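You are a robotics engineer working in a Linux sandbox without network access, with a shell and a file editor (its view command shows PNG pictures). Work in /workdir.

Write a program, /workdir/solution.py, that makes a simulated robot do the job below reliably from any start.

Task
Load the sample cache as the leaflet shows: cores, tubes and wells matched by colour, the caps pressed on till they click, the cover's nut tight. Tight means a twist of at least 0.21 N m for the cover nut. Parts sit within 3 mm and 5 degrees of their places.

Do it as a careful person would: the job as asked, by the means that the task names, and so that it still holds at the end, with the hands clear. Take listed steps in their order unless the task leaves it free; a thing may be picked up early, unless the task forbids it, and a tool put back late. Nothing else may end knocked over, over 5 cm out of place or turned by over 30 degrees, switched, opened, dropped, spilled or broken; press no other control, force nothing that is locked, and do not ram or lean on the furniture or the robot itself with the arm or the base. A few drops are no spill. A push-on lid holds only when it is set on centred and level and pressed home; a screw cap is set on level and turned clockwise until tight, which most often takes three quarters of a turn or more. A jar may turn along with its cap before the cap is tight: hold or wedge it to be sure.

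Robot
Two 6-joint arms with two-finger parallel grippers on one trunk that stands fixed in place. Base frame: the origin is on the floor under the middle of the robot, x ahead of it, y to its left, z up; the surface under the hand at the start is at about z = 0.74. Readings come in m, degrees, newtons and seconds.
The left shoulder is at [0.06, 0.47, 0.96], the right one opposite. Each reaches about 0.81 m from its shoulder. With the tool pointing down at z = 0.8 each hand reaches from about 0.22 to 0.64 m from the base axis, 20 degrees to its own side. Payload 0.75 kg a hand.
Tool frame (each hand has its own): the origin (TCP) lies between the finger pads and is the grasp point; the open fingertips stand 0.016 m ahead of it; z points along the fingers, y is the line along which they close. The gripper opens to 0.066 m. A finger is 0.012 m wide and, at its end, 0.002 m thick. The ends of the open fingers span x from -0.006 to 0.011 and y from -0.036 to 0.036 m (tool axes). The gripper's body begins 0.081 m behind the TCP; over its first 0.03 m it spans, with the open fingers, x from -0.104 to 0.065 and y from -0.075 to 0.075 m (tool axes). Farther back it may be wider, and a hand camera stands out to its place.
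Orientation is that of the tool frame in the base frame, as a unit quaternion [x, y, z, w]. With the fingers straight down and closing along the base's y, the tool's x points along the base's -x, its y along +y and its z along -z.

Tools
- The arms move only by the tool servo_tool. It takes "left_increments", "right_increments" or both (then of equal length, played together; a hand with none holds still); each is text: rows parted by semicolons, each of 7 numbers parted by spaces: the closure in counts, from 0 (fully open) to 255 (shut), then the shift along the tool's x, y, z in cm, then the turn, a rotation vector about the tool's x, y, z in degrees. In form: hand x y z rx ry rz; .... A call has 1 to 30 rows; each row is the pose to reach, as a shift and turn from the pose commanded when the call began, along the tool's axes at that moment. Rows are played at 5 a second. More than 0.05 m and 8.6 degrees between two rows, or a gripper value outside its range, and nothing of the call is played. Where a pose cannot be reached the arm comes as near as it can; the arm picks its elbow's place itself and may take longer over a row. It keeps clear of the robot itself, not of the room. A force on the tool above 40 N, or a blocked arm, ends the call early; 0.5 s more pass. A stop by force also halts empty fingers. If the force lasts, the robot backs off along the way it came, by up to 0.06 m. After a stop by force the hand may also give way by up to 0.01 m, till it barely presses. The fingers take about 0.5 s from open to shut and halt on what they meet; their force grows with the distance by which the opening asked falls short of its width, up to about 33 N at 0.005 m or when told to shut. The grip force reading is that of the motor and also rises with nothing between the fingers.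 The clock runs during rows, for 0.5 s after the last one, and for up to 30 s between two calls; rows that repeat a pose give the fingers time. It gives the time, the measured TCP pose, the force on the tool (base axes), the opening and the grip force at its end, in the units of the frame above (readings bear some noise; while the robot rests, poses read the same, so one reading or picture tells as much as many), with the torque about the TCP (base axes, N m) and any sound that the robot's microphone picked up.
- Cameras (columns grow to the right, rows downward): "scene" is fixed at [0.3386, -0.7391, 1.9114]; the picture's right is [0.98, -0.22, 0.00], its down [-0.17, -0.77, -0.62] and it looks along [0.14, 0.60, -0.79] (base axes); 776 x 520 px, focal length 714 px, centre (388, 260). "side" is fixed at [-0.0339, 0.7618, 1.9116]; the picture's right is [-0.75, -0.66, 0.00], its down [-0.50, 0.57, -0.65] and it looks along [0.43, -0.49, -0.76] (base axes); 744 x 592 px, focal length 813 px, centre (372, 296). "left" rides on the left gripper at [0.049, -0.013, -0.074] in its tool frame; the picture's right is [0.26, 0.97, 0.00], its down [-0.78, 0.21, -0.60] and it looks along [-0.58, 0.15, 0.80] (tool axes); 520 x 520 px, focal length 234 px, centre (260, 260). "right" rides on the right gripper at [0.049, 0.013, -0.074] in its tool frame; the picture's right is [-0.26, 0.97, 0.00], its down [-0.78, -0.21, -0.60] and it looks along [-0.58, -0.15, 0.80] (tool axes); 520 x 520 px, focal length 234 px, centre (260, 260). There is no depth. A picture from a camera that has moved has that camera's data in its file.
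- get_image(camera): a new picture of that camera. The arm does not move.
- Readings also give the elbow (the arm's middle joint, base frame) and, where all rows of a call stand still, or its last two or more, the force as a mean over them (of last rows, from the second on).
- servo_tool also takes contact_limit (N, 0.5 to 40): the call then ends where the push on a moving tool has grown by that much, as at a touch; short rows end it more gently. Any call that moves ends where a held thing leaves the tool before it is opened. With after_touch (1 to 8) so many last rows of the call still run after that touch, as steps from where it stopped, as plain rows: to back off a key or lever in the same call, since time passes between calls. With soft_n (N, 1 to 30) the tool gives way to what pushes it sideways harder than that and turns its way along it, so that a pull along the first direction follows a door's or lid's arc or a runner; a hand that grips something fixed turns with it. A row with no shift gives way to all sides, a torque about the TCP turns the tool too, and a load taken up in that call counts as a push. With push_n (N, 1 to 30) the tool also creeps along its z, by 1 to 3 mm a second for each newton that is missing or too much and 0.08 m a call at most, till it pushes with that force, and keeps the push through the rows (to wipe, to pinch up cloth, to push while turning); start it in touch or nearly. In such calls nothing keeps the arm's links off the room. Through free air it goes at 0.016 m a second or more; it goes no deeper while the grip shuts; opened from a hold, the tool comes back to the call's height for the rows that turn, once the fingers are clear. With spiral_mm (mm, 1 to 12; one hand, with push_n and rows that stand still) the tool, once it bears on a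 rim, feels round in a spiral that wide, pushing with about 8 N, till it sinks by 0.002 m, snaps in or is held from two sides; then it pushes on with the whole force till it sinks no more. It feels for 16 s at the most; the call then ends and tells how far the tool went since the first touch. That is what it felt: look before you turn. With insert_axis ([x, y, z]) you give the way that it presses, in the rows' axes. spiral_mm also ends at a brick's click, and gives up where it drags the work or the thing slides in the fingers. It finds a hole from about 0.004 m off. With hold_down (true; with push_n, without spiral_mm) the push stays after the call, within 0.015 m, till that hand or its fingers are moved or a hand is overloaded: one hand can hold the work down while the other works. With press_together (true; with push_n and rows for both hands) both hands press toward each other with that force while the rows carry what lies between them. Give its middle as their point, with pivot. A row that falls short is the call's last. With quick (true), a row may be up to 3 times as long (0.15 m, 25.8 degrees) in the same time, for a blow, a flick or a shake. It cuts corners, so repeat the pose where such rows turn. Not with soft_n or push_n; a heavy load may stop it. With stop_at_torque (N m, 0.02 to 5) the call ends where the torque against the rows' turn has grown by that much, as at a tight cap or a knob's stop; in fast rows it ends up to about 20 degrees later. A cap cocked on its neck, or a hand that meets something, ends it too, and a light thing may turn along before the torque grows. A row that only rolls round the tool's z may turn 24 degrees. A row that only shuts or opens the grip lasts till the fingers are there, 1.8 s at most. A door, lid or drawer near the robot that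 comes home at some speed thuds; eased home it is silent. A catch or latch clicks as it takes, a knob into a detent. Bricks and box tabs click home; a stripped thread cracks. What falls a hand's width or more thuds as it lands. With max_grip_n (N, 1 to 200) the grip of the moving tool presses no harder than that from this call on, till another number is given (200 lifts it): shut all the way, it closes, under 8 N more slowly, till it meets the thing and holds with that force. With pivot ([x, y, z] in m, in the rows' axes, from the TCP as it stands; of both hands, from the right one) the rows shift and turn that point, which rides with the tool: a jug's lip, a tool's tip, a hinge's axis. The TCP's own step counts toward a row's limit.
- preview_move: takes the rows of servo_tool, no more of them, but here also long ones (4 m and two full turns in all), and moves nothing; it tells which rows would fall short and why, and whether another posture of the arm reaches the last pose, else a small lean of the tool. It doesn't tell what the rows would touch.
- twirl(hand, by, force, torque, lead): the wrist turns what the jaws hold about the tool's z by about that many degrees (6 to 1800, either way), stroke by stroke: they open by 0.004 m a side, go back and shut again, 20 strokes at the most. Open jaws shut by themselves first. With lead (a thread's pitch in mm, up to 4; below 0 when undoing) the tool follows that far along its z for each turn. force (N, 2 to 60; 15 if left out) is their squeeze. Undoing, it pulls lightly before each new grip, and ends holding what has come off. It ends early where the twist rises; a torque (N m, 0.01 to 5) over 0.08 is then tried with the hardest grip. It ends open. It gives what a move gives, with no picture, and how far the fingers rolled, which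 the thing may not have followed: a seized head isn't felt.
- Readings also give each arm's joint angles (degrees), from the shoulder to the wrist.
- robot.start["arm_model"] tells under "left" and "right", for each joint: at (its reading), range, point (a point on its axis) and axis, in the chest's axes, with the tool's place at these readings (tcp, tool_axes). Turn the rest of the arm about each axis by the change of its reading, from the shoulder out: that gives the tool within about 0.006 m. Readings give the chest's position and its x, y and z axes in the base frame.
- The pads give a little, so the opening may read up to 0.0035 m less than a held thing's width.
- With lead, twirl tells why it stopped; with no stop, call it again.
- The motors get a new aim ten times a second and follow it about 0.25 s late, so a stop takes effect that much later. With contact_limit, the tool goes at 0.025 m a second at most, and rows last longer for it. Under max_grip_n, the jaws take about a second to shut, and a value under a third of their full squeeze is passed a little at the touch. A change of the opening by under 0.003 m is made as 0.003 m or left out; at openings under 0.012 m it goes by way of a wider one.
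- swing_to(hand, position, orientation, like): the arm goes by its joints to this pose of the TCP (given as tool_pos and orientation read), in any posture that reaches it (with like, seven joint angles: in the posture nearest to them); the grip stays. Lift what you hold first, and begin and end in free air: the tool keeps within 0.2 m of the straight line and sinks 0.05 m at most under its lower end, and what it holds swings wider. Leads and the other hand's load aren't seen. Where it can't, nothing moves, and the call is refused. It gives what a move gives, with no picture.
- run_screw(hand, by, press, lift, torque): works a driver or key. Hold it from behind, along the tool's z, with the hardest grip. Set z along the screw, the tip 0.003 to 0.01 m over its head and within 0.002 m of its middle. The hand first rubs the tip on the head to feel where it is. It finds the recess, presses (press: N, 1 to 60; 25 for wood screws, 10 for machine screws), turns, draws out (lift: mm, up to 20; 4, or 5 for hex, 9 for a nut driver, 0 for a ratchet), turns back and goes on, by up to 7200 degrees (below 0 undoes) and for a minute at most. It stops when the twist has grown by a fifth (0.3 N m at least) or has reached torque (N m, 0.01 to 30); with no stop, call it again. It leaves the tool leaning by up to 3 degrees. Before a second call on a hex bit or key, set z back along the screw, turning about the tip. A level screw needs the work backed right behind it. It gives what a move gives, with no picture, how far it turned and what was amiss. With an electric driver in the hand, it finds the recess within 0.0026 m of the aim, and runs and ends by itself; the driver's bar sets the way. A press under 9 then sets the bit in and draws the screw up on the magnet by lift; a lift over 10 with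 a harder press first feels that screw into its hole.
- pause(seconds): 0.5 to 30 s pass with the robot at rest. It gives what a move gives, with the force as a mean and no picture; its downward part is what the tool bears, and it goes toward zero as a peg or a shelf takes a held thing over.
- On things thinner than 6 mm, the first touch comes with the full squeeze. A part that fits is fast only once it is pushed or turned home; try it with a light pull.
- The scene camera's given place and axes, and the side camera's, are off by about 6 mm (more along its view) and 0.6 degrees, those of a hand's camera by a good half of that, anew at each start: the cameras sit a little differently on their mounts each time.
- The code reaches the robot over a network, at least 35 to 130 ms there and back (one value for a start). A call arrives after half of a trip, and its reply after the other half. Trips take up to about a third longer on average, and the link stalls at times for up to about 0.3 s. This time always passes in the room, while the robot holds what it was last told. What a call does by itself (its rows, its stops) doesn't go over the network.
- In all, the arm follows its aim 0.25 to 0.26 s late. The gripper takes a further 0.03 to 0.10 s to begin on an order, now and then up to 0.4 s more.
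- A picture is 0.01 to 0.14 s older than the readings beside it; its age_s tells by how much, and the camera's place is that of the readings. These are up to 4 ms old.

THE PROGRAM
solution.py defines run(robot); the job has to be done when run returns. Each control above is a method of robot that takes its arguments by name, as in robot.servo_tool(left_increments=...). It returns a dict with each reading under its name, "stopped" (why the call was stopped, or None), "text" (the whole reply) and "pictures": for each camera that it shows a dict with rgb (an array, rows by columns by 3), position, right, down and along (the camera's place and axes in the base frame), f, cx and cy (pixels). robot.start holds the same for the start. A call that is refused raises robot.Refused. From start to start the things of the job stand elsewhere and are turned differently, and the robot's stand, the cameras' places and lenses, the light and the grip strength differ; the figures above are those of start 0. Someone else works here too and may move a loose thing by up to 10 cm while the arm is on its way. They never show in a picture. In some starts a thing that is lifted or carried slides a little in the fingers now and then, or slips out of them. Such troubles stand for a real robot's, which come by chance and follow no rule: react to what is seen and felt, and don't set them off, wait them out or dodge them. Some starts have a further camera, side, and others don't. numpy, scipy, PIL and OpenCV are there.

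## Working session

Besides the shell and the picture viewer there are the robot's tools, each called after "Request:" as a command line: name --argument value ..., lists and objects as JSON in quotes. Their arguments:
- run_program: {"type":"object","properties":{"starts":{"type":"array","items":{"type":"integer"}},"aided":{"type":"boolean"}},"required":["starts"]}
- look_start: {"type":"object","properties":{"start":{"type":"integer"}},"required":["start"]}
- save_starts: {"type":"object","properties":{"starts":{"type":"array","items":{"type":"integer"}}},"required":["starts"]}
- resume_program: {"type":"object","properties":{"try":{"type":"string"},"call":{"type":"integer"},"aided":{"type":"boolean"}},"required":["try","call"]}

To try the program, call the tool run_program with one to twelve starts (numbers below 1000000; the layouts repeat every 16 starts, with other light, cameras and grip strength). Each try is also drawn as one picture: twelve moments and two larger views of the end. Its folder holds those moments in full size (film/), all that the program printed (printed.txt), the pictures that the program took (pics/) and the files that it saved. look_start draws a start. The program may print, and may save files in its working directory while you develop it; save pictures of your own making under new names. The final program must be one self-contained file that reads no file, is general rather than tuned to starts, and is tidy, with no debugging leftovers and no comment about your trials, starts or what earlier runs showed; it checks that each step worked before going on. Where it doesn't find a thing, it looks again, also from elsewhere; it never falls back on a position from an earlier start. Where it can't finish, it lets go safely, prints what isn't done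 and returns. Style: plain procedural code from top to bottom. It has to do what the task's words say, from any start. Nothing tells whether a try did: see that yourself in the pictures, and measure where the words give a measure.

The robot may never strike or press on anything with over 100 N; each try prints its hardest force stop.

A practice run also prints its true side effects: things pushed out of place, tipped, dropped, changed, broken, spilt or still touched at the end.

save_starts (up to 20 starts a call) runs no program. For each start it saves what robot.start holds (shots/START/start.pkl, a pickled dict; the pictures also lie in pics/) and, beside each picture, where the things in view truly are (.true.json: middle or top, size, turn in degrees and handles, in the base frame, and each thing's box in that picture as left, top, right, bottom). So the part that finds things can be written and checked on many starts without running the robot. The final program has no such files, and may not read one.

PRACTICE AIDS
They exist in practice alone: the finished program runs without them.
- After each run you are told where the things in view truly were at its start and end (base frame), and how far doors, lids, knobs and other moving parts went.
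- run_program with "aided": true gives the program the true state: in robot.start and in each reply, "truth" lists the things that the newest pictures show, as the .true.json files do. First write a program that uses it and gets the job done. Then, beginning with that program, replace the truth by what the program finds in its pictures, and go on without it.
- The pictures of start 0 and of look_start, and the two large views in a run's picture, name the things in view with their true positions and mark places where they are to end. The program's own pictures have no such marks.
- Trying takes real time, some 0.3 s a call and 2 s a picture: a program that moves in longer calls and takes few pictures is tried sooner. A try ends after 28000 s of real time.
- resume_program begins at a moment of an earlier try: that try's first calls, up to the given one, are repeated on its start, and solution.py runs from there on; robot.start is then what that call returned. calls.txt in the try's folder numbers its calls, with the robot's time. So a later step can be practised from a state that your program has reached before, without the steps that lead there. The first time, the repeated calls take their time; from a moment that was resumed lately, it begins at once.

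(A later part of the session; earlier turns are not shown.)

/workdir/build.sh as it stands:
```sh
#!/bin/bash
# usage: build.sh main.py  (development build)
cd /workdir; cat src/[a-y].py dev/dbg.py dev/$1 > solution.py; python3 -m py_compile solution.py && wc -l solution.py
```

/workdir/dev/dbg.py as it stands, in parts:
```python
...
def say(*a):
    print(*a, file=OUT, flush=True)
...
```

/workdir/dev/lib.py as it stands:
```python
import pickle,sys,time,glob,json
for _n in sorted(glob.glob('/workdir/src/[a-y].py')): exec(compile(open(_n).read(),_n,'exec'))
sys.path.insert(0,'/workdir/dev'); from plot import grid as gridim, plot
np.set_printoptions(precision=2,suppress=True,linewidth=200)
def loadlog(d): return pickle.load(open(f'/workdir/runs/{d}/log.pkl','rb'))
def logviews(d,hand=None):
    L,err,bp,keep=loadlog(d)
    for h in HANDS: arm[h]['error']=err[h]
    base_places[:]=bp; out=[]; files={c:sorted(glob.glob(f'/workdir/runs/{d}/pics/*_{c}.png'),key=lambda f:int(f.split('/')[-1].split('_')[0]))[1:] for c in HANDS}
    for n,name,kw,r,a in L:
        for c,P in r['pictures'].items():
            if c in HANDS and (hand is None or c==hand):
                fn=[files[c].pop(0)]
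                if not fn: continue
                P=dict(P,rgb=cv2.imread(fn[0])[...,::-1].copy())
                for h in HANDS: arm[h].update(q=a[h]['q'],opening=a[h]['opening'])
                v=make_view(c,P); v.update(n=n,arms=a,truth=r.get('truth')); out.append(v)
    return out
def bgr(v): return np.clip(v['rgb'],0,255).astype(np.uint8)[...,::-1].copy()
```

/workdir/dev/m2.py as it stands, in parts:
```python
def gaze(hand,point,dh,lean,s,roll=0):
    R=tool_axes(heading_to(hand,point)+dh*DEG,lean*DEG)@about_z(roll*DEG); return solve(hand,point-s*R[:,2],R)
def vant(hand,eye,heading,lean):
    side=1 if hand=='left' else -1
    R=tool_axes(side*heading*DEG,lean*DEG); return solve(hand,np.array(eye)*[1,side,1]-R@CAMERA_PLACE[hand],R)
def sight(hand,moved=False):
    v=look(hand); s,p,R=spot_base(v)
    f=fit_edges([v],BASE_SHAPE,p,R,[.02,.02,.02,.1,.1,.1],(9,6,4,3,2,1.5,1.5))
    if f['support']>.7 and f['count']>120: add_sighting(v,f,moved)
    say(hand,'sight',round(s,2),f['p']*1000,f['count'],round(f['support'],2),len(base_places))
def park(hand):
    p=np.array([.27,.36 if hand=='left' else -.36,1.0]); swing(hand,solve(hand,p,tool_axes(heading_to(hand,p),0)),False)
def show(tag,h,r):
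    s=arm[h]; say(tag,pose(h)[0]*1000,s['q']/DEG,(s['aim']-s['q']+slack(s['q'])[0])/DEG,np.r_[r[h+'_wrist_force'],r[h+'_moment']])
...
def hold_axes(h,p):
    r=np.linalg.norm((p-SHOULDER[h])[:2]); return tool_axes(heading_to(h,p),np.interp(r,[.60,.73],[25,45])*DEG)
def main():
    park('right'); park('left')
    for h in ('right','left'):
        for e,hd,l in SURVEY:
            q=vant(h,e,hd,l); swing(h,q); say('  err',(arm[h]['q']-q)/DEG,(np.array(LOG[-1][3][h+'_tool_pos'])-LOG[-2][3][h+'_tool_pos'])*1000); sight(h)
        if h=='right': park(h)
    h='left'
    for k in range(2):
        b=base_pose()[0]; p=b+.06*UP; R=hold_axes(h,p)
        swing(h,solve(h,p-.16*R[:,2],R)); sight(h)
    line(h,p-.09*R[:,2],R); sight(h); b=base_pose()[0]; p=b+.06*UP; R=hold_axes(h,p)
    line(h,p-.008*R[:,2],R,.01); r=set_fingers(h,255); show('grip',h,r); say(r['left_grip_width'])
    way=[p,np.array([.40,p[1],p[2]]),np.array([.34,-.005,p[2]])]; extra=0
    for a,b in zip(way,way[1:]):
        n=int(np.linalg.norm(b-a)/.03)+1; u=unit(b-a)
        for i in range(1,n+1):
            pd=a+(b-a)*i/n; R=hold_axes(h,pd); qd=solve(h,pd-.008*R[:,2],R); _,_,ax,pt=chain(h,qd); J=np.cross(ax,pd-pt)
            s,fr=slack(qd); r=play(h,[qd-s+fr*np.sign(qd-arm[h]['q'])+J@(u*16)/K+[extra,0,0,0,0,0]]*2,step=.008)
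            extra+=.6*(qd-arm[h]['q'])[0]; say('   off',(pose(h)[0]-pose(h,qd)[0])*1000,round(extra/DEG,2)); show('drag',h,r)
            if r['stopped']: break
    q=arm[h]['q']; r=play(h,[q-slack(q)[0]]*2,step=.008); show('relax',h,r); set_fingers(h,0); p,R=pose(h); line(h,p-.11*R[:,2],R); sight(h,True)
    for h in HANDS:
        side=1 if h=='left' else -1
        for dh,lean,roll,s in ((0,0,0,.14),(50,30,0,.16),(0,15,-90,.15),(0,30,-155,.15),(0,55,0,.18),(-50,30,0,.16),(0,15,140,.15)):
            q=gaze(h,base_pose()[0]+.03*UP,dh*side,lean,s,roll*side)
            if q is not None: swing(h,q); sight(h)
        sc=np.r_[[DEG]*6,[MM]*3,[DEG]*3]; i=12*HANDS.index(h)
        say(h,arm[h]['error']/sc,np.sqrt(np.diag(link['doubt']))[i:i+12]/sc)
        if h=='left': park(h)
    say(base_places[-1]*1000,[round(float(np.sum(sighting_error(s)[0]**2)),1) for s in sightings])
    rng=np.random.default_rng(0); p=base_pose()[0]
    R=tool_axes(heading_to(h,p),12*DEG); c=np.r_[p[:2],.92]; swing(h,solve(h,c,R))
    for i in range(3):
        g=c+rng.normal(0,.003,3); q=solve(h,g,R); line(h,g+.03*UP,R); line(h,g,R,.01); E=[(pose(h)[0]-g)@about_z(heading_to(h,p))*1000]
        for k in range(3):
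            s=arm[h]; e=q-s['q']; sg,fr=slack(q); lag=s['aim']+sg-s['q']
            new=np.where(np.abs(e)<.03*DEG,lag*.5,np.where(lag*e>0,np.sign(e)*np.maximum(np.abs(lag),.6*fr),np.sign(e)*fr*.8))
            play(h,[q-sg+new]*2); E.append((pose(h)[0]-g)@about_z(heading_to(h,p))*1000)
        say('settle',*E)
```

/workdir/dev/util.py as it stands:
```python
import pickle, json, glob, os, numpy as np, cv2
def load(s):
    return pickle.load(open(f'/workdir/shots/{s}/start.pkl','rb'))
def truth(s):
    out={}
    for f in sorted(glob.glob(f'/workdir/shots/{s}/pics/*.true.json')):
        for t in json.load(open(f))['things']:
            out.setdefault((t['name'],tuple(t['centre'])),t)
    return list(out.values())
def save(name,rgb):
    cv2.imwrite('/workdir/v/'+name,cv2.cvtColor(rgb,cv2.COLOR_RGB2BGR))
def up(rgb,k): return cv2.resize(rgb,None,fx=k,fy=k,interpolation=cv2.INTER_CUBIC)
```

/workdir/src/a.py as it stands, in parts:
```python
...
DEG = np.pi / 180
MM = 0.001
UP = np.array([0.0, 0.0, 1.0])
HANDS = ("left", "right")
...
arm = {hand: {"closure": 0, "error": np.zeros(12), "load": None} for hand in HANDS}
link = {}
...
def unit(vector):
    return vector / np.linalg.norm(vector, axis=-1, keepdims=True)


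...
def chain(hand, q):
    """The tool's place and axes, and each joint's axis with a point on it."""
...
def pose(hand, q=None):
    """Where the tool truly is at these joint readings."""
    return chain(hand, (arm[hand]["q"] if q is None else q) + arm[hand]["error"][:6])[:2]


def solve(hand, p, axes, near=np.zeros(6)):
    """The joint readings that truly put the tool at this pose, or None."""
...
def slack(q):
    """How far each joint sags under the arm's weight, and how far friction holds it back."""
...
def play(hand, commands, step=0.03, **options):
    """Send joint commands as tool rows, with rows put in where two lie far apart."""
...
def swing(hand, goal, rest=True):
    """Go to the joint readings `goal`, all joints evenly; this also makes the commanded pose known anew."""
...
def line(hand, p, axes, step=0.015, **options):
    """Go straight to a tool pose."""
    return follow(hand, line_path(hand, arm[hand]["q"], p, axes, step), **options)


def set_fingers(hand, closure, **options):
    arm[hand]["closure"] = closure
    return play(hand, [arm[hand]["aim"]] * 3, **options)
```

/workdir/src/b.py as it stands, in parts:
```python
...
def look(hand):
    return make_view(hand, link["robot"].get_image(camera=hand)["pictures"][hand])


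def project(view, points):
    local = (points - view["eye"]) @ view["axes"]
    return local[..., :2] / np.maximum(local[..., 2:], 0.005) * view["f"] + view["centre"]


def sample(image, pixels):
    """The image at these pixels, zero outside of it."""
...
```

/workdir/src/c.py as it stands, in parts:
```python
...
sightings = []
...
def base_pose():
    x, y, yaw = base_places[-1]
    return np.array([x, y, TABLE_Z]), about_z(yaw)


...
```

```bash
cd /workdir; python3 - <<'E'
s=open('dev/m2.py').read()
a=s.index("    h='left'\n    for k in range(2):"); 
s=s[:a]+'''    h='left'
    for attempt in range(4):
        b=base_pose()[0]
        if np.linalg.norm(b[:2]-[.34,-.005])<.02: break
        for k in range(2):
            b=base_pose()[0]; p=b+.06*UP; R=hold_axes(h,p)
            swing(h,solve(h,p-.16*R[:,2],R)); sight(h)
            if np.linalg.norm(b-base_pose()[0])<.005: break
        line(h,p-.09*R[:,2],R); sight(h); b=base_pose()[0]; p=b+.06*UP; R=hold_axes(h,p)
        line(h,p+.002*R[:,2],R,.01); r=set_fingers(h,255); show('grip',h,r); say(r['left_grip_width'])
        way=[p,np.array([min(.40,p[0]),p[1]+(.01 if p[0]>.5 else 0),p[2]]),np.array([.34,-.005,p[2]])]; extra=0
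        for a,b in zip(way,way[1:]):
            if np.linalg.norm(b-a)<.003: continue
            n=int(np.linalg.norm(b-a)/.03)+1; u=unit(b-a)
            for i in range(1,n+1):
                pd=a+(b-a)*i/n; R=hold_axes(h,pd); qd=solve(h,pd+.002*R[:,2],R); _,_,ax,pt=chain(h,qd); J=np.cross(ax,pd-pt)
                s,fr=slack(qd); r=play(h,[qd-s+fr*np.sign(qd-arm[h]['q'])+J@(u*13)/K+[extra,0,0,0,0,0]]*2,step=.008)
                extra+=.6*(qd-arm[h]['q'])[0]; say('   off',(pose(h)[0]-pose(h,qd)[0])*1000,round(extra/DEG,2),r['left_grip_width'],r['left_wrist_force'])
                if r['stopped']: break
            if r['stopped']: break
        q=arm[h]['q']; r=play(h,[q-slack(q)[0]]*2,step=.008); set_fingers(h,0); p,R=pose(h); line(h,p-.11*R[:,2],R); sight(h,True)
        q=gaze(h,base_pose()[0]+.03*UP,0,20,.17); swing(h,q); sight(h)
    for h in HANDS:
        side=1 if h=='left' else -1
        for dh,lean,roll,s in ((0,0,0,.14),(50,30,0,.16),(0,15,-90,.15),(0,30,-155,.15),(0,55,0,.18),(-50,30,0,.16),(0,15,140,.15)):
            q=gaze(h,base_pose()[0]+.03*UP,dh*side,lean,s,roll*side)
            if q is not None: swing(h,q); sight(h)
        sc=np.r_[[DEG]*6,[MM]*3,[DEG]*3]; i=12*HANDS.index(h)
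        say(h,arm[h]['error']/sc,np.sqrt(np.diag(link['doubt']))[i:i+12]/sc)
        swing(h,vant(h,(.36,.25,1.0),0,28))
        T=[t for t in link['robot'].get_image(camera='scene')['truth'] if any(k in t['name'] for k in ('tube','sandstone','basalt','olivine','seal','nut','cache cover','spacer'))]
        for t in sorted(T,key=lambda t:t['centre'][1]):
            c=np.array(t['centre'])
            if (c[1]>.1)!=(h=='left'): continue
            c[2]=max(c[2],.775)
            for lean in (20,30,40,50):
                q=gaze(h,c,0,lean,.085/np.cos(lean*DEG))
                if q is not None and pose(h,q)[0][0]<.60: swing(h,q); look(h); break
        swing(h,vant(h,(.36,.25,1.05),0,28),False); park(h)
'''
open('dev/m2.py','w').write(s)
E
./build.sh m2.py
```

```text
556 solution.py
```

Request:
run_program --starts '[17,19,22,23,25,26,27,28,29,31]' --aided true

```text
start 17: the program ran to its end; ended at 173 s after 162 calls; force stops 0; side effects: none; picture: runs/009_start17/film.png
truly, at the start (base frame, m): cache base middle [0.531, 0.057, 0.803], turned 107.0 degrees; black tube middle [0.571, 0.288, 0.783], turned 83.0 degrees; black basalt core middle [0.498, 0.242, 0.777], turned 83.0 degrees; red tube middle [0.564, 0.234, 0.783], turned 83.0 degrees; red sandstone core middle [0.492, 0.187, 0.777], turned 83.0 degrees; green tube middle [0.557, 0.179, 0.783], turned 83.0 degrees; green olivine core middle [0.505, 0.296, 0.777], turned 83.0 degrees; brass spacer middle [0.624, -0.118, 0.778], turned -70.0 degrees; cache cover middle [0.646, -0.231, 0.756], turned 2.0 degrees; seal cap middle [0.56, -0.076, 0.76], turned 102.0 degrees; seal cap middle [0.497, -0.108, 0.76], turned 19.0 degrees; seal cap middle [0.476, -0.176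, 0.76], turned -58.0 degrees; cover nut middle [0.523, -0.276, 0.752], turned -2.0 degrees; core holder middle [0.531, 0.238, 0.752], turned -97.0 degrees; cap board middle [0.554, -0.153, 0.753], turned -95.0 degrees
truly, at the end (base frame, m): cache base middle [0.346, 0.003, 0.803], turned 110.0 degrees; black tube middle [0.571, 0.288, 0.783], turned 83.0 degrees; black basalt core middle [0.498, 0.242, 0.777], turned 83.0 degrees; red tube middle [0.564, 0.234, 0.783], turned 83.0 degrees; red sandstone core middle [0.492, 0.187, 0.777], turned 83.0 degrees; green tube middle [0.557, 0.179, 0.783], turned 83.0 degrees; green olivine core middle [0.505, 0.296, 0.777], turned 83.0 degrees; brass spacer middle [0.624, -0.118, 0.778], turned -70.0 degrees; cache cover middle [0.646, -0.231, 0.756], turned 2.0 degrees; seal cap middle [0.56, -0.076, 0.76], turned 102.0 degrees; seal cap middle [0.497, -0.108, 0.76], turned 19.0 degrees; seal cap middle [0.476, -0.176, 0.76], turned -58.0 degrees; cover nut middle [0.523, -0.276, 0.752], turned -2.0 degrees; blue t-shirt middle [0.526, -0.427, 0.768], its own corners (two of the hem, then the upper outer ends) [[0.548, -0.345, 0.742], [0.625, -0.51, 0.749], [0.503, -0.484, 0.741], [0.509, -0.4, 0.741]], the middle of its top edge [0.506, -0.492, 0.743], 20% lying open; blue t-shirt middle [0.54, 0.461, 0.769], its own corners (two of the hem, then the upper outer ends) [[0.641, 0.413, 0.742], [0.543, 0.524, 0.741], [0.543, 0.503, 0.76], [0.576, 0.381, 0.741]], the middle of its top edge [0.472, 0.483, 0.745], 21% lying open; core holder middle [0.531, 0.238, 0.752], turned -97.0 degrees

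start 19: the program ran to its end; ended at 182 s after 163 calls; force stops 0; side effects: none; picture: runs/009_start19/film.png
truly, at the start (base frame, m): cache base middle [0.524, 0.144, 0.803], turned -89.0 degrees; black tube middle [0.568, 0.382, 0.783], turned 89.0 degrees; black basalt core middle [0.501, 0.328, 0.777], turned 89.0 degrees; red tube middle [0.628, 0.331, 0.775], turned -175.0 degrees; red sandstone core middle [0.5, 0.273, 0.777], turned 89.0 degrees; green tube middle [0.566, 0.272, 0.783], turned 89.0 degrees; green olivine core middle [0.502, 0.383, 0.777], turned 89.0 degrees; brass spacer middle [0.645, -0.037, 0.778], turned -80.0 degrees; cache cover middle [0.636, -0.128, 0.756], turned -90.0 degrees; seal cap middle [0.439, 0.014, 0.752], turned 86.0 degrees; seal cap middle [0.509, -0.077, 0.76], turned -86.0 degrees; seal cap middle [0.467, -0.096, 0.76], turned -170.0 degrees; cover nut middle [0.547, -0.166, 0.756], turned -68.0 degrees; core holder middle [0.534, 0.328, 0.752], turned -91.0 degrees; blue t-shirt middle [0.54, 0.56, 0.769], its own corners (two of the hem, then the upper outer ends) [[0.642, 0.512, 0.742], [0.543, 0.624, 0.741], [0.543, 0.603, 0.76], [0.576, 0.481, 0.741]], the middle of its top edge [0.472, 0.583, 0.745], 21% lying open; cap board middle [0.559, -0.079, 0.753], turned -90.0 degrees
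truly, at the end (base frame, m): cache base middle [0.349, 0.004, 0.803], turned -125.0 degrees; black tube middle [0.568, 0.382, 0.783], turned 89.0 degrees; black basalt core middle [0.501, 0.328, 0.777], turned 89.0 degrees; red tube middle [0.628, 0.331, 0.775], turned -175.0 degrees; red sandstone core middle [0.5, 0.273, 0.777], turned 89.0 degrees; green tube middle [0.566, 0.272, 0.783], turned 89.0 degrees; green olivine core middle [0.502, 0.383, 0.777], turned 89.0 degrees; brass spacer middle [0.645, -0.037, 0.778], turned -80.0 degrees; cache cover middle [0.636, -0.128, 0.756], turned -90.0 degrees; seal cap middle [0.439, 0.014, 0.752], turned 86.0 degrees; seal cap middle [0.509, -0.077, 0.76], turned -86.0 degrees; seal cap middle [0.467, -0.096, 0.76], turned -170.0 degrees; cover nut middle [0.547, -0.166, 0.756], turned -68.0 degrees; blue t-shirt middle [0.526, -0.327, 0.768], its own corners (two of the hem, then the upper outer ends) [[0.548, -0.245, 0.742], [0.625, -0.41, 0.749], [0.502, -0.384, 0.741], [0.509, -0.3, 0.741]], the middle of its top edge [0.506, -0.392, 0.743], 20% lying open; core holder middle [0.534, 0.328, 0.752], turned -91.0 degrees; blue t-shirt middle [0.54, 0.56, 0.769], its own corners (two of the hem, then the upper outer ends) [[0.642, 0.512, 0.742], [0.543, 0.624, 0.741], [0.543, 0.603, 0.76], [0.576, 0.481, 0.741]], the middle of its top edge [0.472, 0.583, 0.745], 21% lying open

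start 22: the program ran to its end; ended at 173 s after 163 calls; force stops 0; side effects: none; picture: runs/009_start22/film.png
truly, at the start (base frame, m): cache base middle [0.598, 0.048, 0.803], turned -81.0 degrees; black tube middle [0.658, 0.31, 0.75], turned 91.0 degrees; black basalt core middle [0.521, 0.228, 0.777], turned 90.0 degrees; red tube middle [0.587, 0.228, 0.783], turned 90.0 degrees; red sandstone core middle [0.521, 0.173, 0.777], turned 90.0 degrees; green tube middle [0.638, 0.217, 0.775], turned 60.0 degrees; green olivine core middle [0.521, 0.283, 0.777], turned 90.0 degrees; brass spacer middle [0.548, -0.051, 0.778], turned 8.0 degrees; cache cover middle [0.603, -0.22, 0.756], turned 10.0 degrees; seal cap middle [0.465, -0.019, 0.752], turned 13.0 degrees; seal cap middle [0.511, -0.109, 0.76], turned -150.0 degrees; seal cap middle [0.448, -0.192, 0.752], turned 105.0 degrees; cover nut middle [0.508, -0.247, 0.756], turned 94.0 degrees; core holder middle [0.554, 0.228, 0.752], turned -90.0 degrees; cap board middle [0.566, -0.152, 0.753], turned -86.0 degrees; blue t-shirt middle [0.54, 0.46, 0.769], its own corners (two of the hem, then the upper outer ends) [[0.642, 0.412, 0.742], [0.543, 0.524, 0.741], [0.543, 0.503, 0.76], [0.576, 0.381, 0.741]], the middle of its top edge [0.472, 0.483, 0.745], 21% lying open
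truly, at the end (base frame, m): cache base middle [0.329, -0.008, 0.803], turned -87.0 degrees; black tube middle [0.658, 0.31, 0.75], turned 91.0 degrees; black basalt core middle [0.521, 0.228, 0.777], turned 90.0 degrees; red tube middle [0.587, 0.228, 0.783], turned 90.0 degrees; red sandstone core middle [0.521, 0.173, 0.777], turned 90.0 degrees; green tube middle [0.638, 0.217, 0.775], turned 60.0 degrees; green olivine core middle [0.521, 0.283, 0.777], turned 90.0 degrees; brass spacer middle [0.548, -0.051, 0.778], turned 8.0 degrees; cache cover middle [0.603, -0.22, 0.756], turned 10.0 degrees; seal cap middle [0.465, -0.019, 0.752], turned 13.0 degrees; seal cap middle [0.511, -0.109, 0.76], turned -150.0 degrees; seal cap middle [0.448, -0.192, 0.752], turned 105.0 degrees; cover nut middle [0.508, -0.247, 0.756], turned 94.0 degrees; blue t-shirt middle [0.526, -0.427, 0.768], its own corners (two of the hem, then the upper outer ends) [[0.548, -0.345, 0.742], [0.625, -0.51, 0.749], [0.502, -0.484, 0.741], [0.509, -0.4, 0.741]], the middle of its top edge [0.506, -0.492, 0.743], 20% lying open; blue t-shirt middle [0.54, 0.46, 0.769], its own corners (two of the hem, then the upper outer ends) [[0.642, 0.412, 0.742], [0.543, 0.524, 0.741], [0.543, 0.503, 0.76], [0.576, 0.381, 0.741]], the middle of its top edge [0.472, 0.483, 0.745], 21% lying open; core holder middle [0.554, 0.228, 0.752], turned -90.0 degrees

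start 23: the program ran to its end; ended at 180 s after 164 calls; force stops 0; side effects: none; picture: runs/009_start23/film.png
truly, at the start (base frame, m): cache base middle [0.59, 0.069, 0.803], turned -89.0 degrees; black tube middle [0.61, 0.321, 0.783], turned -156.0 degrees; black basalt core middle [0.506, 0.241, 0.777], turned 85.0 degrees; red tube middle [0.572, 0.235, 0.783], turned 85.0 degrees; red sandstone core middle [0.501, 0.187, 0.777], turned 85.0 degrees; green tube middle [0.567, 0.18, 0.783], turned 85.0 degrees; green olivine core middle [0.511, 0.296, 0.777], turned 85.0 degrees; brass spacer middle [0.628, -0.068, 0.778], turned -116.0 degrees; cache cover middle [0.592, -0.222, 0.756], turned -69.0 degrees; seal cap middle [0.453, -0.027, 0.752], turned 87.0 degrees; seal cap middle [0.503, -0.104, 0.76], turned -176.0 degrees; seal cap middle [0.481, -0.171, 0.76], turned -143.0 degrees; cover nut middle [0.493, -0.245, 0.756], turned 90.0 degrees; core holder middle [0.539, 0.238, 0.752], turned -95.0 degrees; cap board middle [0.558, -0.155, 0.753], turned -90.0 degrees; blue t-shirt middle [0.54, 0.461, 0.769], its own corners (two of the hem, then the upper outer ends) [[0.641, 0.413, 0.742], [0.543, 0.524, 0.741], [0.543, 0.503, 0.76], [0.576, 0.381, 0.741]], the middle of its top edge [0.472, 0.483, 0.745], 21% lying open
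truly, at the end (base frame, m): cache base middle [0.332, -0.005, 0.803], turned -73.0 degrees; black tube middle [0.61, 0.321, 0.783], turned -156.0 degrees; black basalt core middle [0.506, 0.241, 0.777], turned 85.0 degrees; red tube middle [0.572, 0.235, 0.783], turned 85.0 degrees; red sandstone core middle [0.501, 0.187, 0.777], turned 85.0 degrees; green tube middle [0.567, 0.18, 0.783], turned 85.0 degrees; green olivine core middle [0.511, 0.296, 0.777], turned 85.0 degrees; brass spacer middle [0.628, -0.068, 0.778], turned -116.0 degrees; cache cover middle [0.592, -0.222, 0.756], turned -69.0 degrees; seal cap middle [0.453, -0.027, 0.752], turned 87.0 degrees; seal cap middle [0.503, -0.104, 0.76], turned -176.0 degrees; seal cap middle [0.481, -0.171, 0.76], turned -143.0 degrees; cover nut middle [0.493, -0.245, 0.756], turned 90.0 degrees; blue t-shirt middle [0.526, -0.427, 0.768], its own corners (two of the hem, then the upper outer ends) [[0.548, -0.345, 0.742], [0.625, -0.51, 0.749], [0.503, -0.484, 0.741], [0.509, -0.4, 0.741]], the middle of its top edge [0.506, -0.492, 0.743], 20% lying open; blue t-shirt middle [0.54, 0.461, 0.769], its own corners (two of the hem, then the upper outer ends) [[0.641, 0.413, 0.742], [0.543, 0.524, 0.741], [0.543, 0.503, 0.76], [0.576, 0.381, 0.741]], the middle of its top edge [0.472, 0.483, 0.745], 21% lying open; core holder middle [0.539, 0.238, 0.752], turned -95.0 degrees

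start 25: the program ran to its end; ended at 177 s after 162 calls; force stops 0; side effects: none; picture: runs/009_start25/film.png
truly, at the start (base frame, m): cache base middle [0.556, -0.06, 0.803], turned -89.0 degrees; black tube middle [0.577, 0.266, 0.759], turned 117.0 degrees; black basalt core middle [0.514, 0.138, 0.777], turned 81.0 degrees; red tube middle [0.579, 0.128, 0.783], turned 81.0 degrees; red sandstone core middle [0.505, 0.084, 0.777], turned 81.0 degrees; green tube middle [0.57, 0.074, 0.783], turned 81.0 degrees; green olivine core middle [0.522, 0.192, 0.777], turned 81.0 degrees; brass spacer middle [0.448, -0.161, 0.77], turned 48.0 degrees; cache cover middle [0.611, -0.304, 0.756], turned 90.0 degrees; seal cap middle [0.566, -0.191, 0.76], turned -131.0 degrees; seal cap middle [0.484, -0.243, 0.76], turned 77.0 degrees; seal cap middle [0.511, -0.289, 0.76], turned 90.0 degrees; cover nut middle [0.511, -0.349, 0.756], turned 90.0 degrees; blue motor lead middle [0.582, 0.825, 0.743]; green motor lead middle [0.615, 0.825, 0.743]; blue plug middle [0.699, 0.68, 0.747], turned -90.0 degrees
truly, at the end (base frame, m): cache base middle [0.333, -0.009, 0.803], turned -71.0 degrees; black tube middle [0.577, 0.266, 0.759], turned 117.0 degrees; black basalt core middle [0.514, 0.138, 0.777], turned 81.0 degrees; red tube middle [0.579, 0.128, 0.783], turned 81.0 degrees; red sandstone core middle [0.505, 0.084, 0.777], turned 81.0 degrees; green tube middle [0.57, 0.074, 0.783], turned 81.0 degrees; green olivine core middle [0.522, 0.192, 0.777], turned 81.0 degrees; brass spacer middle [0.448, -0.161, 0.77], turned 48.0 degrees; cache cover middle [0.611, -0.304, 0.756], turned 90.0 degrees; seal cap middle [0.566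, -0.191, 0.76], turned -131.0 degrees; seal cap middle [0.484, -0.243, 0.76], turned 77.0 degrees; seal cap middle [0.511, -0.289, 0.76], turned 90.0 degrees; cover nut middle [0.511, -0.349, 0.756], turned 90.0 degrees; blue t-shirt middle [0.54, 0.362, 0.768], its own corners (two of the hem, then the upper outer ends) [[0.642, 0.313, 0.742], [0.543, 0.424, 0.741], [0.543, 0.403, 0.76], [0.579, 0.281, 0.741]], the middle of its top edge [0.472, 0.383, 0.745], 21% lying open; blue t-shirt middle [0.526, -0.527, 0.768], its own corners (two of the hem, then the upper outer ends) [[0.548, -0.445, 0.742], [0.625, -0.61, 0.749], [0.502, -0.584, 0.741], [0.509, -0.5, 0.741]], the middle of its top edge [0.506, -0.592, 0.743], 20% lying open; cap board middle [0.577, -0.259, 0.753], turned -90.0 degrees

start 26: the program ran to its end; ended at 182 s after 163 calls; force stops 0; side effects: none; picture: runs/009_start26/film.png
truly, at the start (base frame, m): cache base middle [0.582, 0.044, 0.803], turned -93.0 degrees; black tube middle [0.569, 0.292, 0.783], turned 96.0 degrees; black basalt core middle [0.509, 0.23, 0.777], turned 96.0 degrees; red tube middle [0.575, 0.237, 0.783], turned 96.0 degrees; red sandstone core middle [0.515, 0.175, 0.777], turned 96.0 degrees; green tube middle [0.581, 0.182, 0.783], turned 96.0 degrees; green olivine core middle [0.503, 0.284, 0.777], turned 96.0 degrees; brass spacer middle [0.449, -0.204, 0.77], turned -49.0 degrees; cache cover middle [0.631, -0.21, 0.756], turned -157.0 degrees; seal cap middle [0.477, -0.017, 0.752], turned -1.0 degrees; seal cap middle [0.549, -0.105, 0.76], turned 10.0 degrees; seal cap middle [0.485, -0.125, 0.76], turned 136.0 degrees; cover nut middle [0.452, -0.269, 0.75], turned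 -91.0 degrees; core holder middle [0.542, 0.233, 0.752], turned -84.0 degrees; cap board middle [0.558, -0.155, 0.753], turned -90.0 degrees
truly, at the end (base frame, m): cache base middle [0.321, -0.01, 0.803], turned -70.0 degrees; black tube middle [0.569, 0.292, 0.783], turned 96.0 degrees; black basalt core middle [0.509, 0.23, 0.777], turned 96.0 degrees; red tube middle [0.575, 0.237, 0.783], turned 96.0 degrees; red sandstone core middle [0.515, 0.175, 0.777], turned 96.0 degrees; green tube middle [0.581, 0.182, 0.783], turned 96.0 degrees; green olivine core middle [0.503, 0.284, 0.777], turned 96.0 degrees; brass spacer middle [0.449, -0.204, 0.77], turned -49.0 degrees; cache cover middle [0.631, -0.21, 0.756], turned -157.0 degrees; seal cap middle [0.477, -0.017, 0.752], turned -1.0 degrees; seal cap middle [0.549, -0.105, 0.76], turned 10.0 degrees; seal cap middle [0.485, -0.125, 0.76], turned 136.0 degrees; cover nut middle [0.452, -0.269, 0.75], turned -91.0 degrees; blue t-shirt middle [0.526, -0.427, 0.768], its own corners (two of the hem, then the upper outer ends) [[0.548, -0.345, 0.742], [0.625, -0.51, 0.749], [0.502, -0.484, 0.741], [0.509, -0.4, 0.741]], the middle of its top edge [0.506, -0.492, 0.743], 20% lying open; blue t-shirt middle [0.54, 0.46, 0.769], its own corners (two of the hem, then the upper outer ends) [[0.642, 0.412, 0.742], [0.543, 0.524, 0.741], [0.543, 0.503, 0.76], [0.576, 0.381, 0.741]], the middle of its top edge [0.472, 0.483, 0.745], 21% lying open; core holder middle [0.542, 0.233, 0.752], turned -84.0 degrees

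start 27: the program ran to its end; ended at 169 s after 162 calls; force stops 0; side effects: none; picture: runs/009_start27/film.png
truly, at the start (base frame, m): cache base middle [0.554, 0.045, 0.803], turned -97.0 degrees; black tube middle [0.575, 0.37, 0.76], turned 178.0 degrees; black basalt core middle [0.534, 0.24, 0.777], turned 93.0 degrees; red tube middle [0.6, 0.244, 0.783], turned 93.0 degrees; red sandstone core middle [0.537, 0.185, 0.777], turned 93.0 degrees; green tube middle [0.671, 0.186, 0.75], turned -93.0 degrees; green olivine core middle [0.531, 0.295, 0.777], turned 93.0 degrees; brass spacer middle [0.544, -0.091, 0.778], turned 85.0 degrees; cache cover middle [0.664, -0.199, 0.756], turned -18.0 degrees; seal cap middle [0.509, -0.099, 0.76], turned 90.0 degrees; seal cap middle [0.51, -0.154, 0.76], turned 90.0 degrees; seal cap middle [0.51, -0.209, 0.76], turned 90.0 degrees; cover nut middle [0.511, -0.269, 0.756], turned 90.0 degrees; core holder middle [0.567, 0.242, 0.752], turned -87.0 degrees; blue t-shirt middle [0.54, 0.462, 0.768], its own corners (two of the hem, then the upper outer ends) [[0.642, 0.413, 0.742], [0.543, 0.524, 0.741], [0.543, 0.503, 0.76], [0.58, 0.381, 0.741]], the middle of its top edge [0.472, 0.483, 0.745], 20% lying open; cap board middle [0.575, -0.179, 0.753], turned -90.0 degrees
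truly, at the end (base frame, m): cache base middle [0.332, -0.006, 0.803], turned -108.0 degrees; black tube middle [0.575, 0.37, 0.76], turned 178.0 degrees; black basalt core middle [0.534, 0.24, 0.777], turned 93.0 degrees; red tube middle [0.6, 0.244, 0.783], turned 93.0 degrees; red sandstone core middle [0.537, 0.185, 0.777], turned 93.0 degrees; green tube middle [0.671, 0.186, 0.75], turned -93.0 degrees; green olivine core middle [0.531, 0.295, 0.777], turned 93.0 degrees; brass spacer middle [0.544, -0.091, 0.778], turned 85.0 degrees; cache cover middle [0.664, -0.199, 0.756], turned -18.0 degrees; seal cap middle [0.509, -0.099, 0.76], turned 90.0 degrees; seal cap middle [0.51, -0.154, 0.76], turned 90.0 degrees; seal cap middle [0.51, -0.209, 0.76], turned 90.0 degrees; cover nut middle [0.511, -0.269, 0.756], turned 90.0 degrees; blue t-shirt middle [0.526, -0.427, 0.768], its own corners (two of the hem, then the upper outer ends) [[0.548, -0.345, 0.742], [0.625, -0.51, 0.749], [0.502, -0.484, 0.741], [0.509, -0.4, 0.741]], the middle of its top edge [0.506, -0.492, 0.743], 20% lying open; blue t-shirt middle [0.54, 0.462, 0.768], its own corners (two of the hem, then the upper outer ends) [[0.642, 0.413, 0.742], [0.543, 0.524, 0.741], [0.543, 0.503, 0.76], [0.58, 0.381, 0.741]], the middle of its top edge [0.472, 0.483, 0.745], 20% lying open; core holder middle [0.567, 0.242, 0.752], turned -87.0 degrees

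start 28: the program ran to its end; ended at 172 s after 162 calls; force stops 0; side effects: none; picture: runs/009_start28/film.png
truly, at the start (base frame, m): cache base middle [0.508, 0.096, 0.803], turned -86.0 degrees; black tube middle [0.659, 0.335, 0.75], turned 84.0 degrees; black basalt core middle [0.518, 0.283, 0.777], turned 84.0 degrees; red tube middle [0.584, 0.276, 0.783], turned 84.0 degrees; red sandstone core middle [0.513, 0.228, 0.777], turned 84.0 degrees; green tube middle [0.666, 0.271, 0.75], turned 94.0 degrees; green olivine core middle [0.524, 0.337, 0.777], turned 84.0 degrees; brass spacer middle [0.593, -0.068, 0.778], turned -32.0 degrees; cache cover middle [0.665, -0.179, 0.756], turned 89.0 degrees; seal cap middle [0.544, -0.036, 0.76], turned 62.0 degrees; seal cap middle [0.453, -0.062, 0.752], turned -53.0 degrees; seal cap middle [0.545, -0.114, 0.76], turned 162.0 degrees; cover nut middle [0.54, -0.218, 0.756], turned -60.0 degrees; core holder middle [0.551, 0.279, 0.752], turned -96.0 degrees; cap board middle [0.588, -0.115, 0.753], turned -88.0 degrees; blue t-shirt middle [0.539, 0.511, 0.769], its own corners (two of the hem, then the upper outer ends) [[0.641, 0.463, 0.742], [0.543, 0.574, 0.741], [0.543, 0.553, 0.76], [0.576, 0.431, 0.741]], the middle of its top edge [0.472, 0.533, 0.745], 21% lying open
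truly, at the end (base frame, m): cache base middle [0.346, 0.0, 0.803], turned -124.0 degrees; black tube middle [0.659, 0.335, 0.75], turned 84.0 degrees; black basalt core middle [0.518, 0.283, 0.777], turned 84.0 degrees; red tube middle [0.584, 0.276, 0.783], turned 84.0 degrees; red sandstone core middle [0.513, 0.228, 0.777], turned 84.0 degrees; green tube middle [0.666, 0.271, 0.75], turned 94.0 degrees; green olivine core middle [0.524, 0.337, 0.777], turned 84.0 degrees; brass spacer middle [0.593, -0.068, 0.778], turned -32.0 degrees; cache cover middle [0.665, -0.179, 0.756], turned 89.0 degrees; seal cap middle [0.544, -0.036, 0.76], turned 62.0 degrees; seal cap middle [0.453, -0.062, 0.752], turned -53.0 degrees; seal cap middle [0.545, -0.114, 0.76], turned 162.0 degrees; cover nut middle [0.54, -0.218, 0.756], turned -60.0 degrees; blue t-shirt middle [0.526, -0.377, 0.768], its own corners (two of the hem, then the upper outer ends) [[0.548, -0.295, 0.742], [0.625, -0.46, 0.749], [0.503, -0.434, 0.741], [0.509, -0.35, 0.741]], the middle of its top edge [0.506, -0.442, 0.743], 20% lying open; core holder middle [0.551, 0.279, 0.752], turned -96.0 degrees; blue t-shirt middle [0.539, 0.511, 0.769], its own corners (two of the hem, then the upper outer ends) [[0.641, 0.463, 0.742], [0.543, 0.574, 0.741], [0.543, 0.553, 0.76], [0.576, 0.431, 0.741]], the middle of its top edge [0.472, 0.533, 0.745], 21% lying open

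start 29: the program ran to its end; ended at 174 s after 163 calls; force stops 0; side effects: none; picture: runs/009_start29/film.png
truly, at the start (base frame, m): cache base middle [0.562, 0.045, 0.803], turned -87.0 degrees; black tube middle [0.603, 0.355, 0.757], turned -144.0 degrees; black basalt core middle [0.504, 0.239, 0.777], turned 79.0 degrees; red tube middle [0.569, 0.227, 0.783], turned 79.0 degrees; red sandstone core middle [0.494, 0.185, 0.777], turned 79.0 degrees; green tube middle [0.558, 0.173, 0.783], turned 79.0 degrees; green olivine core middle [0.514, 0.293, 0.777], turned 79.0 degrees; brass spacer middle [0.593, -0.066, 0.778], turned 64.0 degrees; cache cover middle [0.651, -0.19, 0.756], turned 14.0 degrees; seal cap middle [0.474, -0.03, 0.752], turned -94.0 degrees; seal cap middle [0.548, -0.125, 0.76], turned 24.0 degrees; seal cap middle [0.481, -0.22, 0.76], turned -117.0 degrees; cover nut middle [0.502, -0.268, 0.756], turned 90.0 degrees; core holder middle [0.536, 0.233, 0.752], turned -101.0 degrees; cap board middle [0.568, -0.179, 0.753], turned -90.0 degrees; blue t-shirt middle [0.54, 0.462, 0.768], its own corners (two of the hem, then the upper outer ends) [[0.643, 0.414, 0.742], [0.543, 0.524, 0.741], [0.543, 0.503, 0.76], [0.575, 0.382, 0.741]], the middle of its top edge [0.472, 0.483, 0.745], 21% lying open
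truly, at the end (base frame, m): cache base middle [0.341, -0.002, 0.803], turned -105.0 degrees; black tube middle [0.603, 0.355, 0.757], turned -144.0 degrees; black basalt core middle [0.504, 0.239, 0.777], turned 79.0 degrees; red tube middle [0.569, 0.227, 0.783], turned 79.0 degrees; red sandstone core middle [0.494, 0.185, 0.777], turned 79.0 degrees; green tube middle [0.558, 0.173, 0.783], turned 79.0 degrees; green olivine core middle [0.514, 0.293, 0.777], turned 79.0 degrees; brass spacer middle [0.593, -0.066, 0.778], turned 64.0 degrees; cache cover middle [0.651, -0.19, 0.756], turned 14.0 degrees; seal cap middle [0.474, -0.03, 0.752], turned -94.0 degrees; seal cap middle [0.548, -0.125, 0.76], turned 24.0 degrees; seal cap middle [0.481, -0.22, 0.76], turned -117.0 degrees; cover nut middle [0.502, -0.268, 0.756], turned 90.0 degrees; blue t-shirt middle [0.526, -0.427, 0.768], its own corners (two of the hem, then the upper outer ends) [[0.548, -0.345, 0.742], [0.625, -0.51, 0.749], [0.502, -0.484, 0.741], [0.509, -0.4, 0.741]], the middle of its top edge [0.506, -0.492, 0.743], 20% lying open; blue t-shirt middle [0.54, 0.462, 0.768], its own corners (two of the hem, then the upper outer ends) [[0.643, 0.414, 0.742], [0.543, 0.524, 0.741], [0.543, 0.503, 0.76], [0.575, 0.382, 0.741]], the middle of its top edge [0.472, 0.483, 0.745], 21% lying open; core holder middle [0.536, 0.233, 0.752], turned -101.0 degrees

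start 31: the program ran to its end; ended at 172 s after 163 calls; force stops 0; side effects: none; picture: runs/009_start31/film.png
truly, at the start (base frame, m): cache base middle [0.58, 0.065, 0.803], turned 97.0 degrees; black tube middle [0.655, 0.313, 0.75], turned -99.0 degrees; black basalt core middle [0.513, 0.25, 0.777], turned 89.0 degrees; red tube middle [0.579, 0.249, 0.783], turned 89.0 degrees; red sandstone core middle [0.512, 0.195, 0.777], turned 89.0 degrees; green tube middle [0.578, 0.194, 0.783], turned 89.0 degrees; green olivine core middle [0.514, 0.305, 0.777], turned 89.0 degrees; brass spacer middle [0.603, -0.275, 0.747], turned 3.0 degrees; cache cover middle [0.607, -0.126, 0.756], turned -10.0 degrees; seal cap middle [0.499, -0.035, 0.76], turned 20.0 degrees; seal cap middle [0.451, -0.102, 0.752], turned 100.0 degrees; seal cap middle [0.48, -0.16, 0.76], turned -148.0 degrees; cover nut middle [0.478, -0.253, 0.753], turned 165.0 degrees; cap board middle [0.57, -0.13, 0.753], turned -87.0 degrees
truly, at the end (base frame, m): cache base middle [0.354, 0.006, 0.803], turned 69.0 degrees; black tube middle [0.655, 0.313, 0.75], turned -99.0 degrees; black basalt core middle [0.513, 0.25, 0.777], turned 89.0 degrees; red tube middle [0.579, 0.249, 0.783], turned 89.0 degrees; red sandstone core middle [0.512, 0.195, 0.777], turned 89.0 degrees; green tube middle [0.578, 0.194, 0.783], turned 89.0 degrees; green olivine core middle [0.514, 0.305, 0.777], turned 89.0 degrees; brass spacer middle [0.603, -0.275, 0.747], turned 3.0 degrees; cache cover middle [0.607, -0.126, 0.756], turned -10.0 degrees; seal cap middle [0.499, -0.035, 0.76], turned 20.0 degrees; seal cap middle [0.451, -0.102, 0.752], turned 100.0 degrees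; seal cap middle [0.48, -0.16, 0.76], turned -148.0 degrees; cover nut middle [0.478, -0.253, 0.753], turned 165.0 degrees; blue t-shirt middle [0.526, -0.427, 0.768], its own corners (two of the hem, then the upper outer ends) [[0.548, -0.345, 0.742], [0.625, -0.51, 0.749], [0.502, -0.484, 0.741], [0.509, -0.4, 0.741]], the middle of its top edge [0.506, -0.492, 0.743], 20% lying open; blue t-shirt middle [0.54, 0.46, 0.769], its own corners (two of the hem, then the upper outer ends) [[0.642, 0.412, 0.742], [0.543, 0.524, 0.741], [0.543, 0.503, 0.76], [0.576, 0.381, 0.741]], the middle of its top edge [0.472, 0.483, 0.745], 21% lying open; core holder middle [0.546, 0.249, 0.752], turned -91.0 degrees
```

```bash
cd /workdir; cat >> dev/lib.py <<'E'
from util import truth
RUNS=['008_start0','009_start17','008_start2','009_start19','008_start5','009_start22','009_start23','008_start8','009_start25','009_start26','009_start27','009_start28','009_start29','009_start31']
NAMES={'red tube':'red tube','green tube':'green tube','black tube':'black tube','red sandstone core':'red core','green olivine core':'green core','black basalt core':'black core','seal cap':'cap','brass spacer':'spacer','cache cover':'cover','cover nut':'nut'}
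def parts_true(d):
    s=int(d.split('start')[1])%16
    return [dict(t,kind=NAMES[t['name']],c=np.array(t['centre'])) for t in truth(s) if t['name'] in NAMES]
def dataset(d):
    sightings[:]=[{'hand':h} for h in HANDS]*9
    return logviews(d)
def crop(v,c,half,size=150):
    u=project(v,c); r=half/np.linalg.norm(c-v['eye'])*v['f']; k=size/(2*r)
    M=np.array([[k,0,size/2-k*u[0]],[0,k,size/2-k*u[1]]]); return cv2.warpAffine(bgr(v),M,(size,size),flags=cv2.INTER_CUBIC),M
def nearest(V,c,n=1):
    W=[v for v in V if sample(v['free'],project(v,c)[None])[0]>.9]; return sorted(W,key=lambda v:np.linalg.norm(v['eye']-c))[:n]
E
python3 - <<'E'
exec(open('dev/lib.py').read())
rows=[]
for d in ['009_start19','009_start22','009_start25','009_start26','009_start27','009_start31']:
    V=dataset(d); T=sorted(parts_true(d),key=lambda t:t['kind'])
    for t in T:
        v=nearest(V,t['c'])[0]; rows.append(crop(v,t['c'],{'cover':.06,'nut':.026,'cap':.024}.get(t['kind'],.042),160)[0])
gridim(rows,12)
for d in RUNS:
    print(d,[ (round(float(x),1)) for x in np.r_[loadlog(d)[1]['left'][:6],loadlog(d)[1]['right'][:6]]/DEG], loadlog(d)[2][0][:2]*1000-np.array([t for t in truth(int(d.split('start')[1])%16) if t['name']=='cache base'][0]['centre'][:2])*1000,len(loadlog(d)[2]))
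E
```

```text
008_start0 [0.9, 0.2, -0.1, -2.3, 1.5, 0.9, 1.8, 0.4, 0.0, -4.2, -0.5, 0.9] [-3.4   0.22] 2
009_start17 [-0.2, 0.2, 0.0, 0.3, -0.6, 2.6, -0.3, -0.1, 0.2, 0.4, 0.0, 1.5] [ 0.69 -0.71] 2
008_start2 [-0.6, 0.2, 0.0, 1.0, -2.3, 3.7, -1.5, -0.3, 0.3, 3.4, -0.3, 0.1] [ 5.49 -2.23] 2
009_start19 [0.0, -0.3, 0.4, -2.0, 0.5, 1.2, -1.0, -0.1, 0.4, 0.5, 3.8, -0.1] [-6.13 -5.53] 2
008_start5 [0.3, 0.1, -0.1, -2.1, 1.2, -2.4, -0.6, 0.5, 0.0, 0.2, 3.3, -3.1] [-6.92 -3.75] 3
009_start22 [0.0, 0.3, -0.3, -1.0, -1.1, 0.7, 0.5, 0.4, -0.3, -2.2, -0.0, 2.7] [ 2.22 -3.45] 2
009_start23 [0.9, 0.2, 0.0, -1.8, -1.1, 0.6, -1.7, -0.5, 0.6, 4.8, -1.8, -2.3] [5.3  2.28] 2
008_start8 [1.2, 0.0, 0.3, -0.6, 2.7, -3.2, 1.0, -0.1, 0.2, -0.1, -1.7, -2.0] [-4.65  9.64] 2
009_start25 [-1.6, 0.8, -0.8, 4.3, -0.3, -3.2, 0.3, 0.3, -0.1, -0.6, -1.0, 2.2] [2.49 0.55] 2
009_start26 [-0.7, 0.5, -0.3, 0.9, -1.6, 1.3, -0.7, -0.1, -0.2, 0.9, 0.3, -4.5] [ 4.98 -2.91] 2
009_start27 [0.5, -0.2, 0.3, -2.8, -1.2, -0.4, -1.6, -0.6, 1.2, 2.9, 0.6, -3.3] [ 0.21 -4.86] 2
009_start28 [1.1, -0.1, 0.3, -2.9, 1.4, -1.4, 0.2, -0.2, 0.5, -0.4, 0.6, 3.2] [-3.96  0.05] 2
009_start29 [0.3, 0.1, 0.2, 1.1, 1.6, 0.6, 0.3, 0.0, 0.0, 1.1, -1.4, 0.0] [-1.58  6.26] 2
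009_start31 [-0.4, 0.3, -0.1, 0.5, -0.8, 1.4, 0.6, 0.2, -0.1, -2.3, 0.1, -4.5] [ 1.35 -2.37] 2
```

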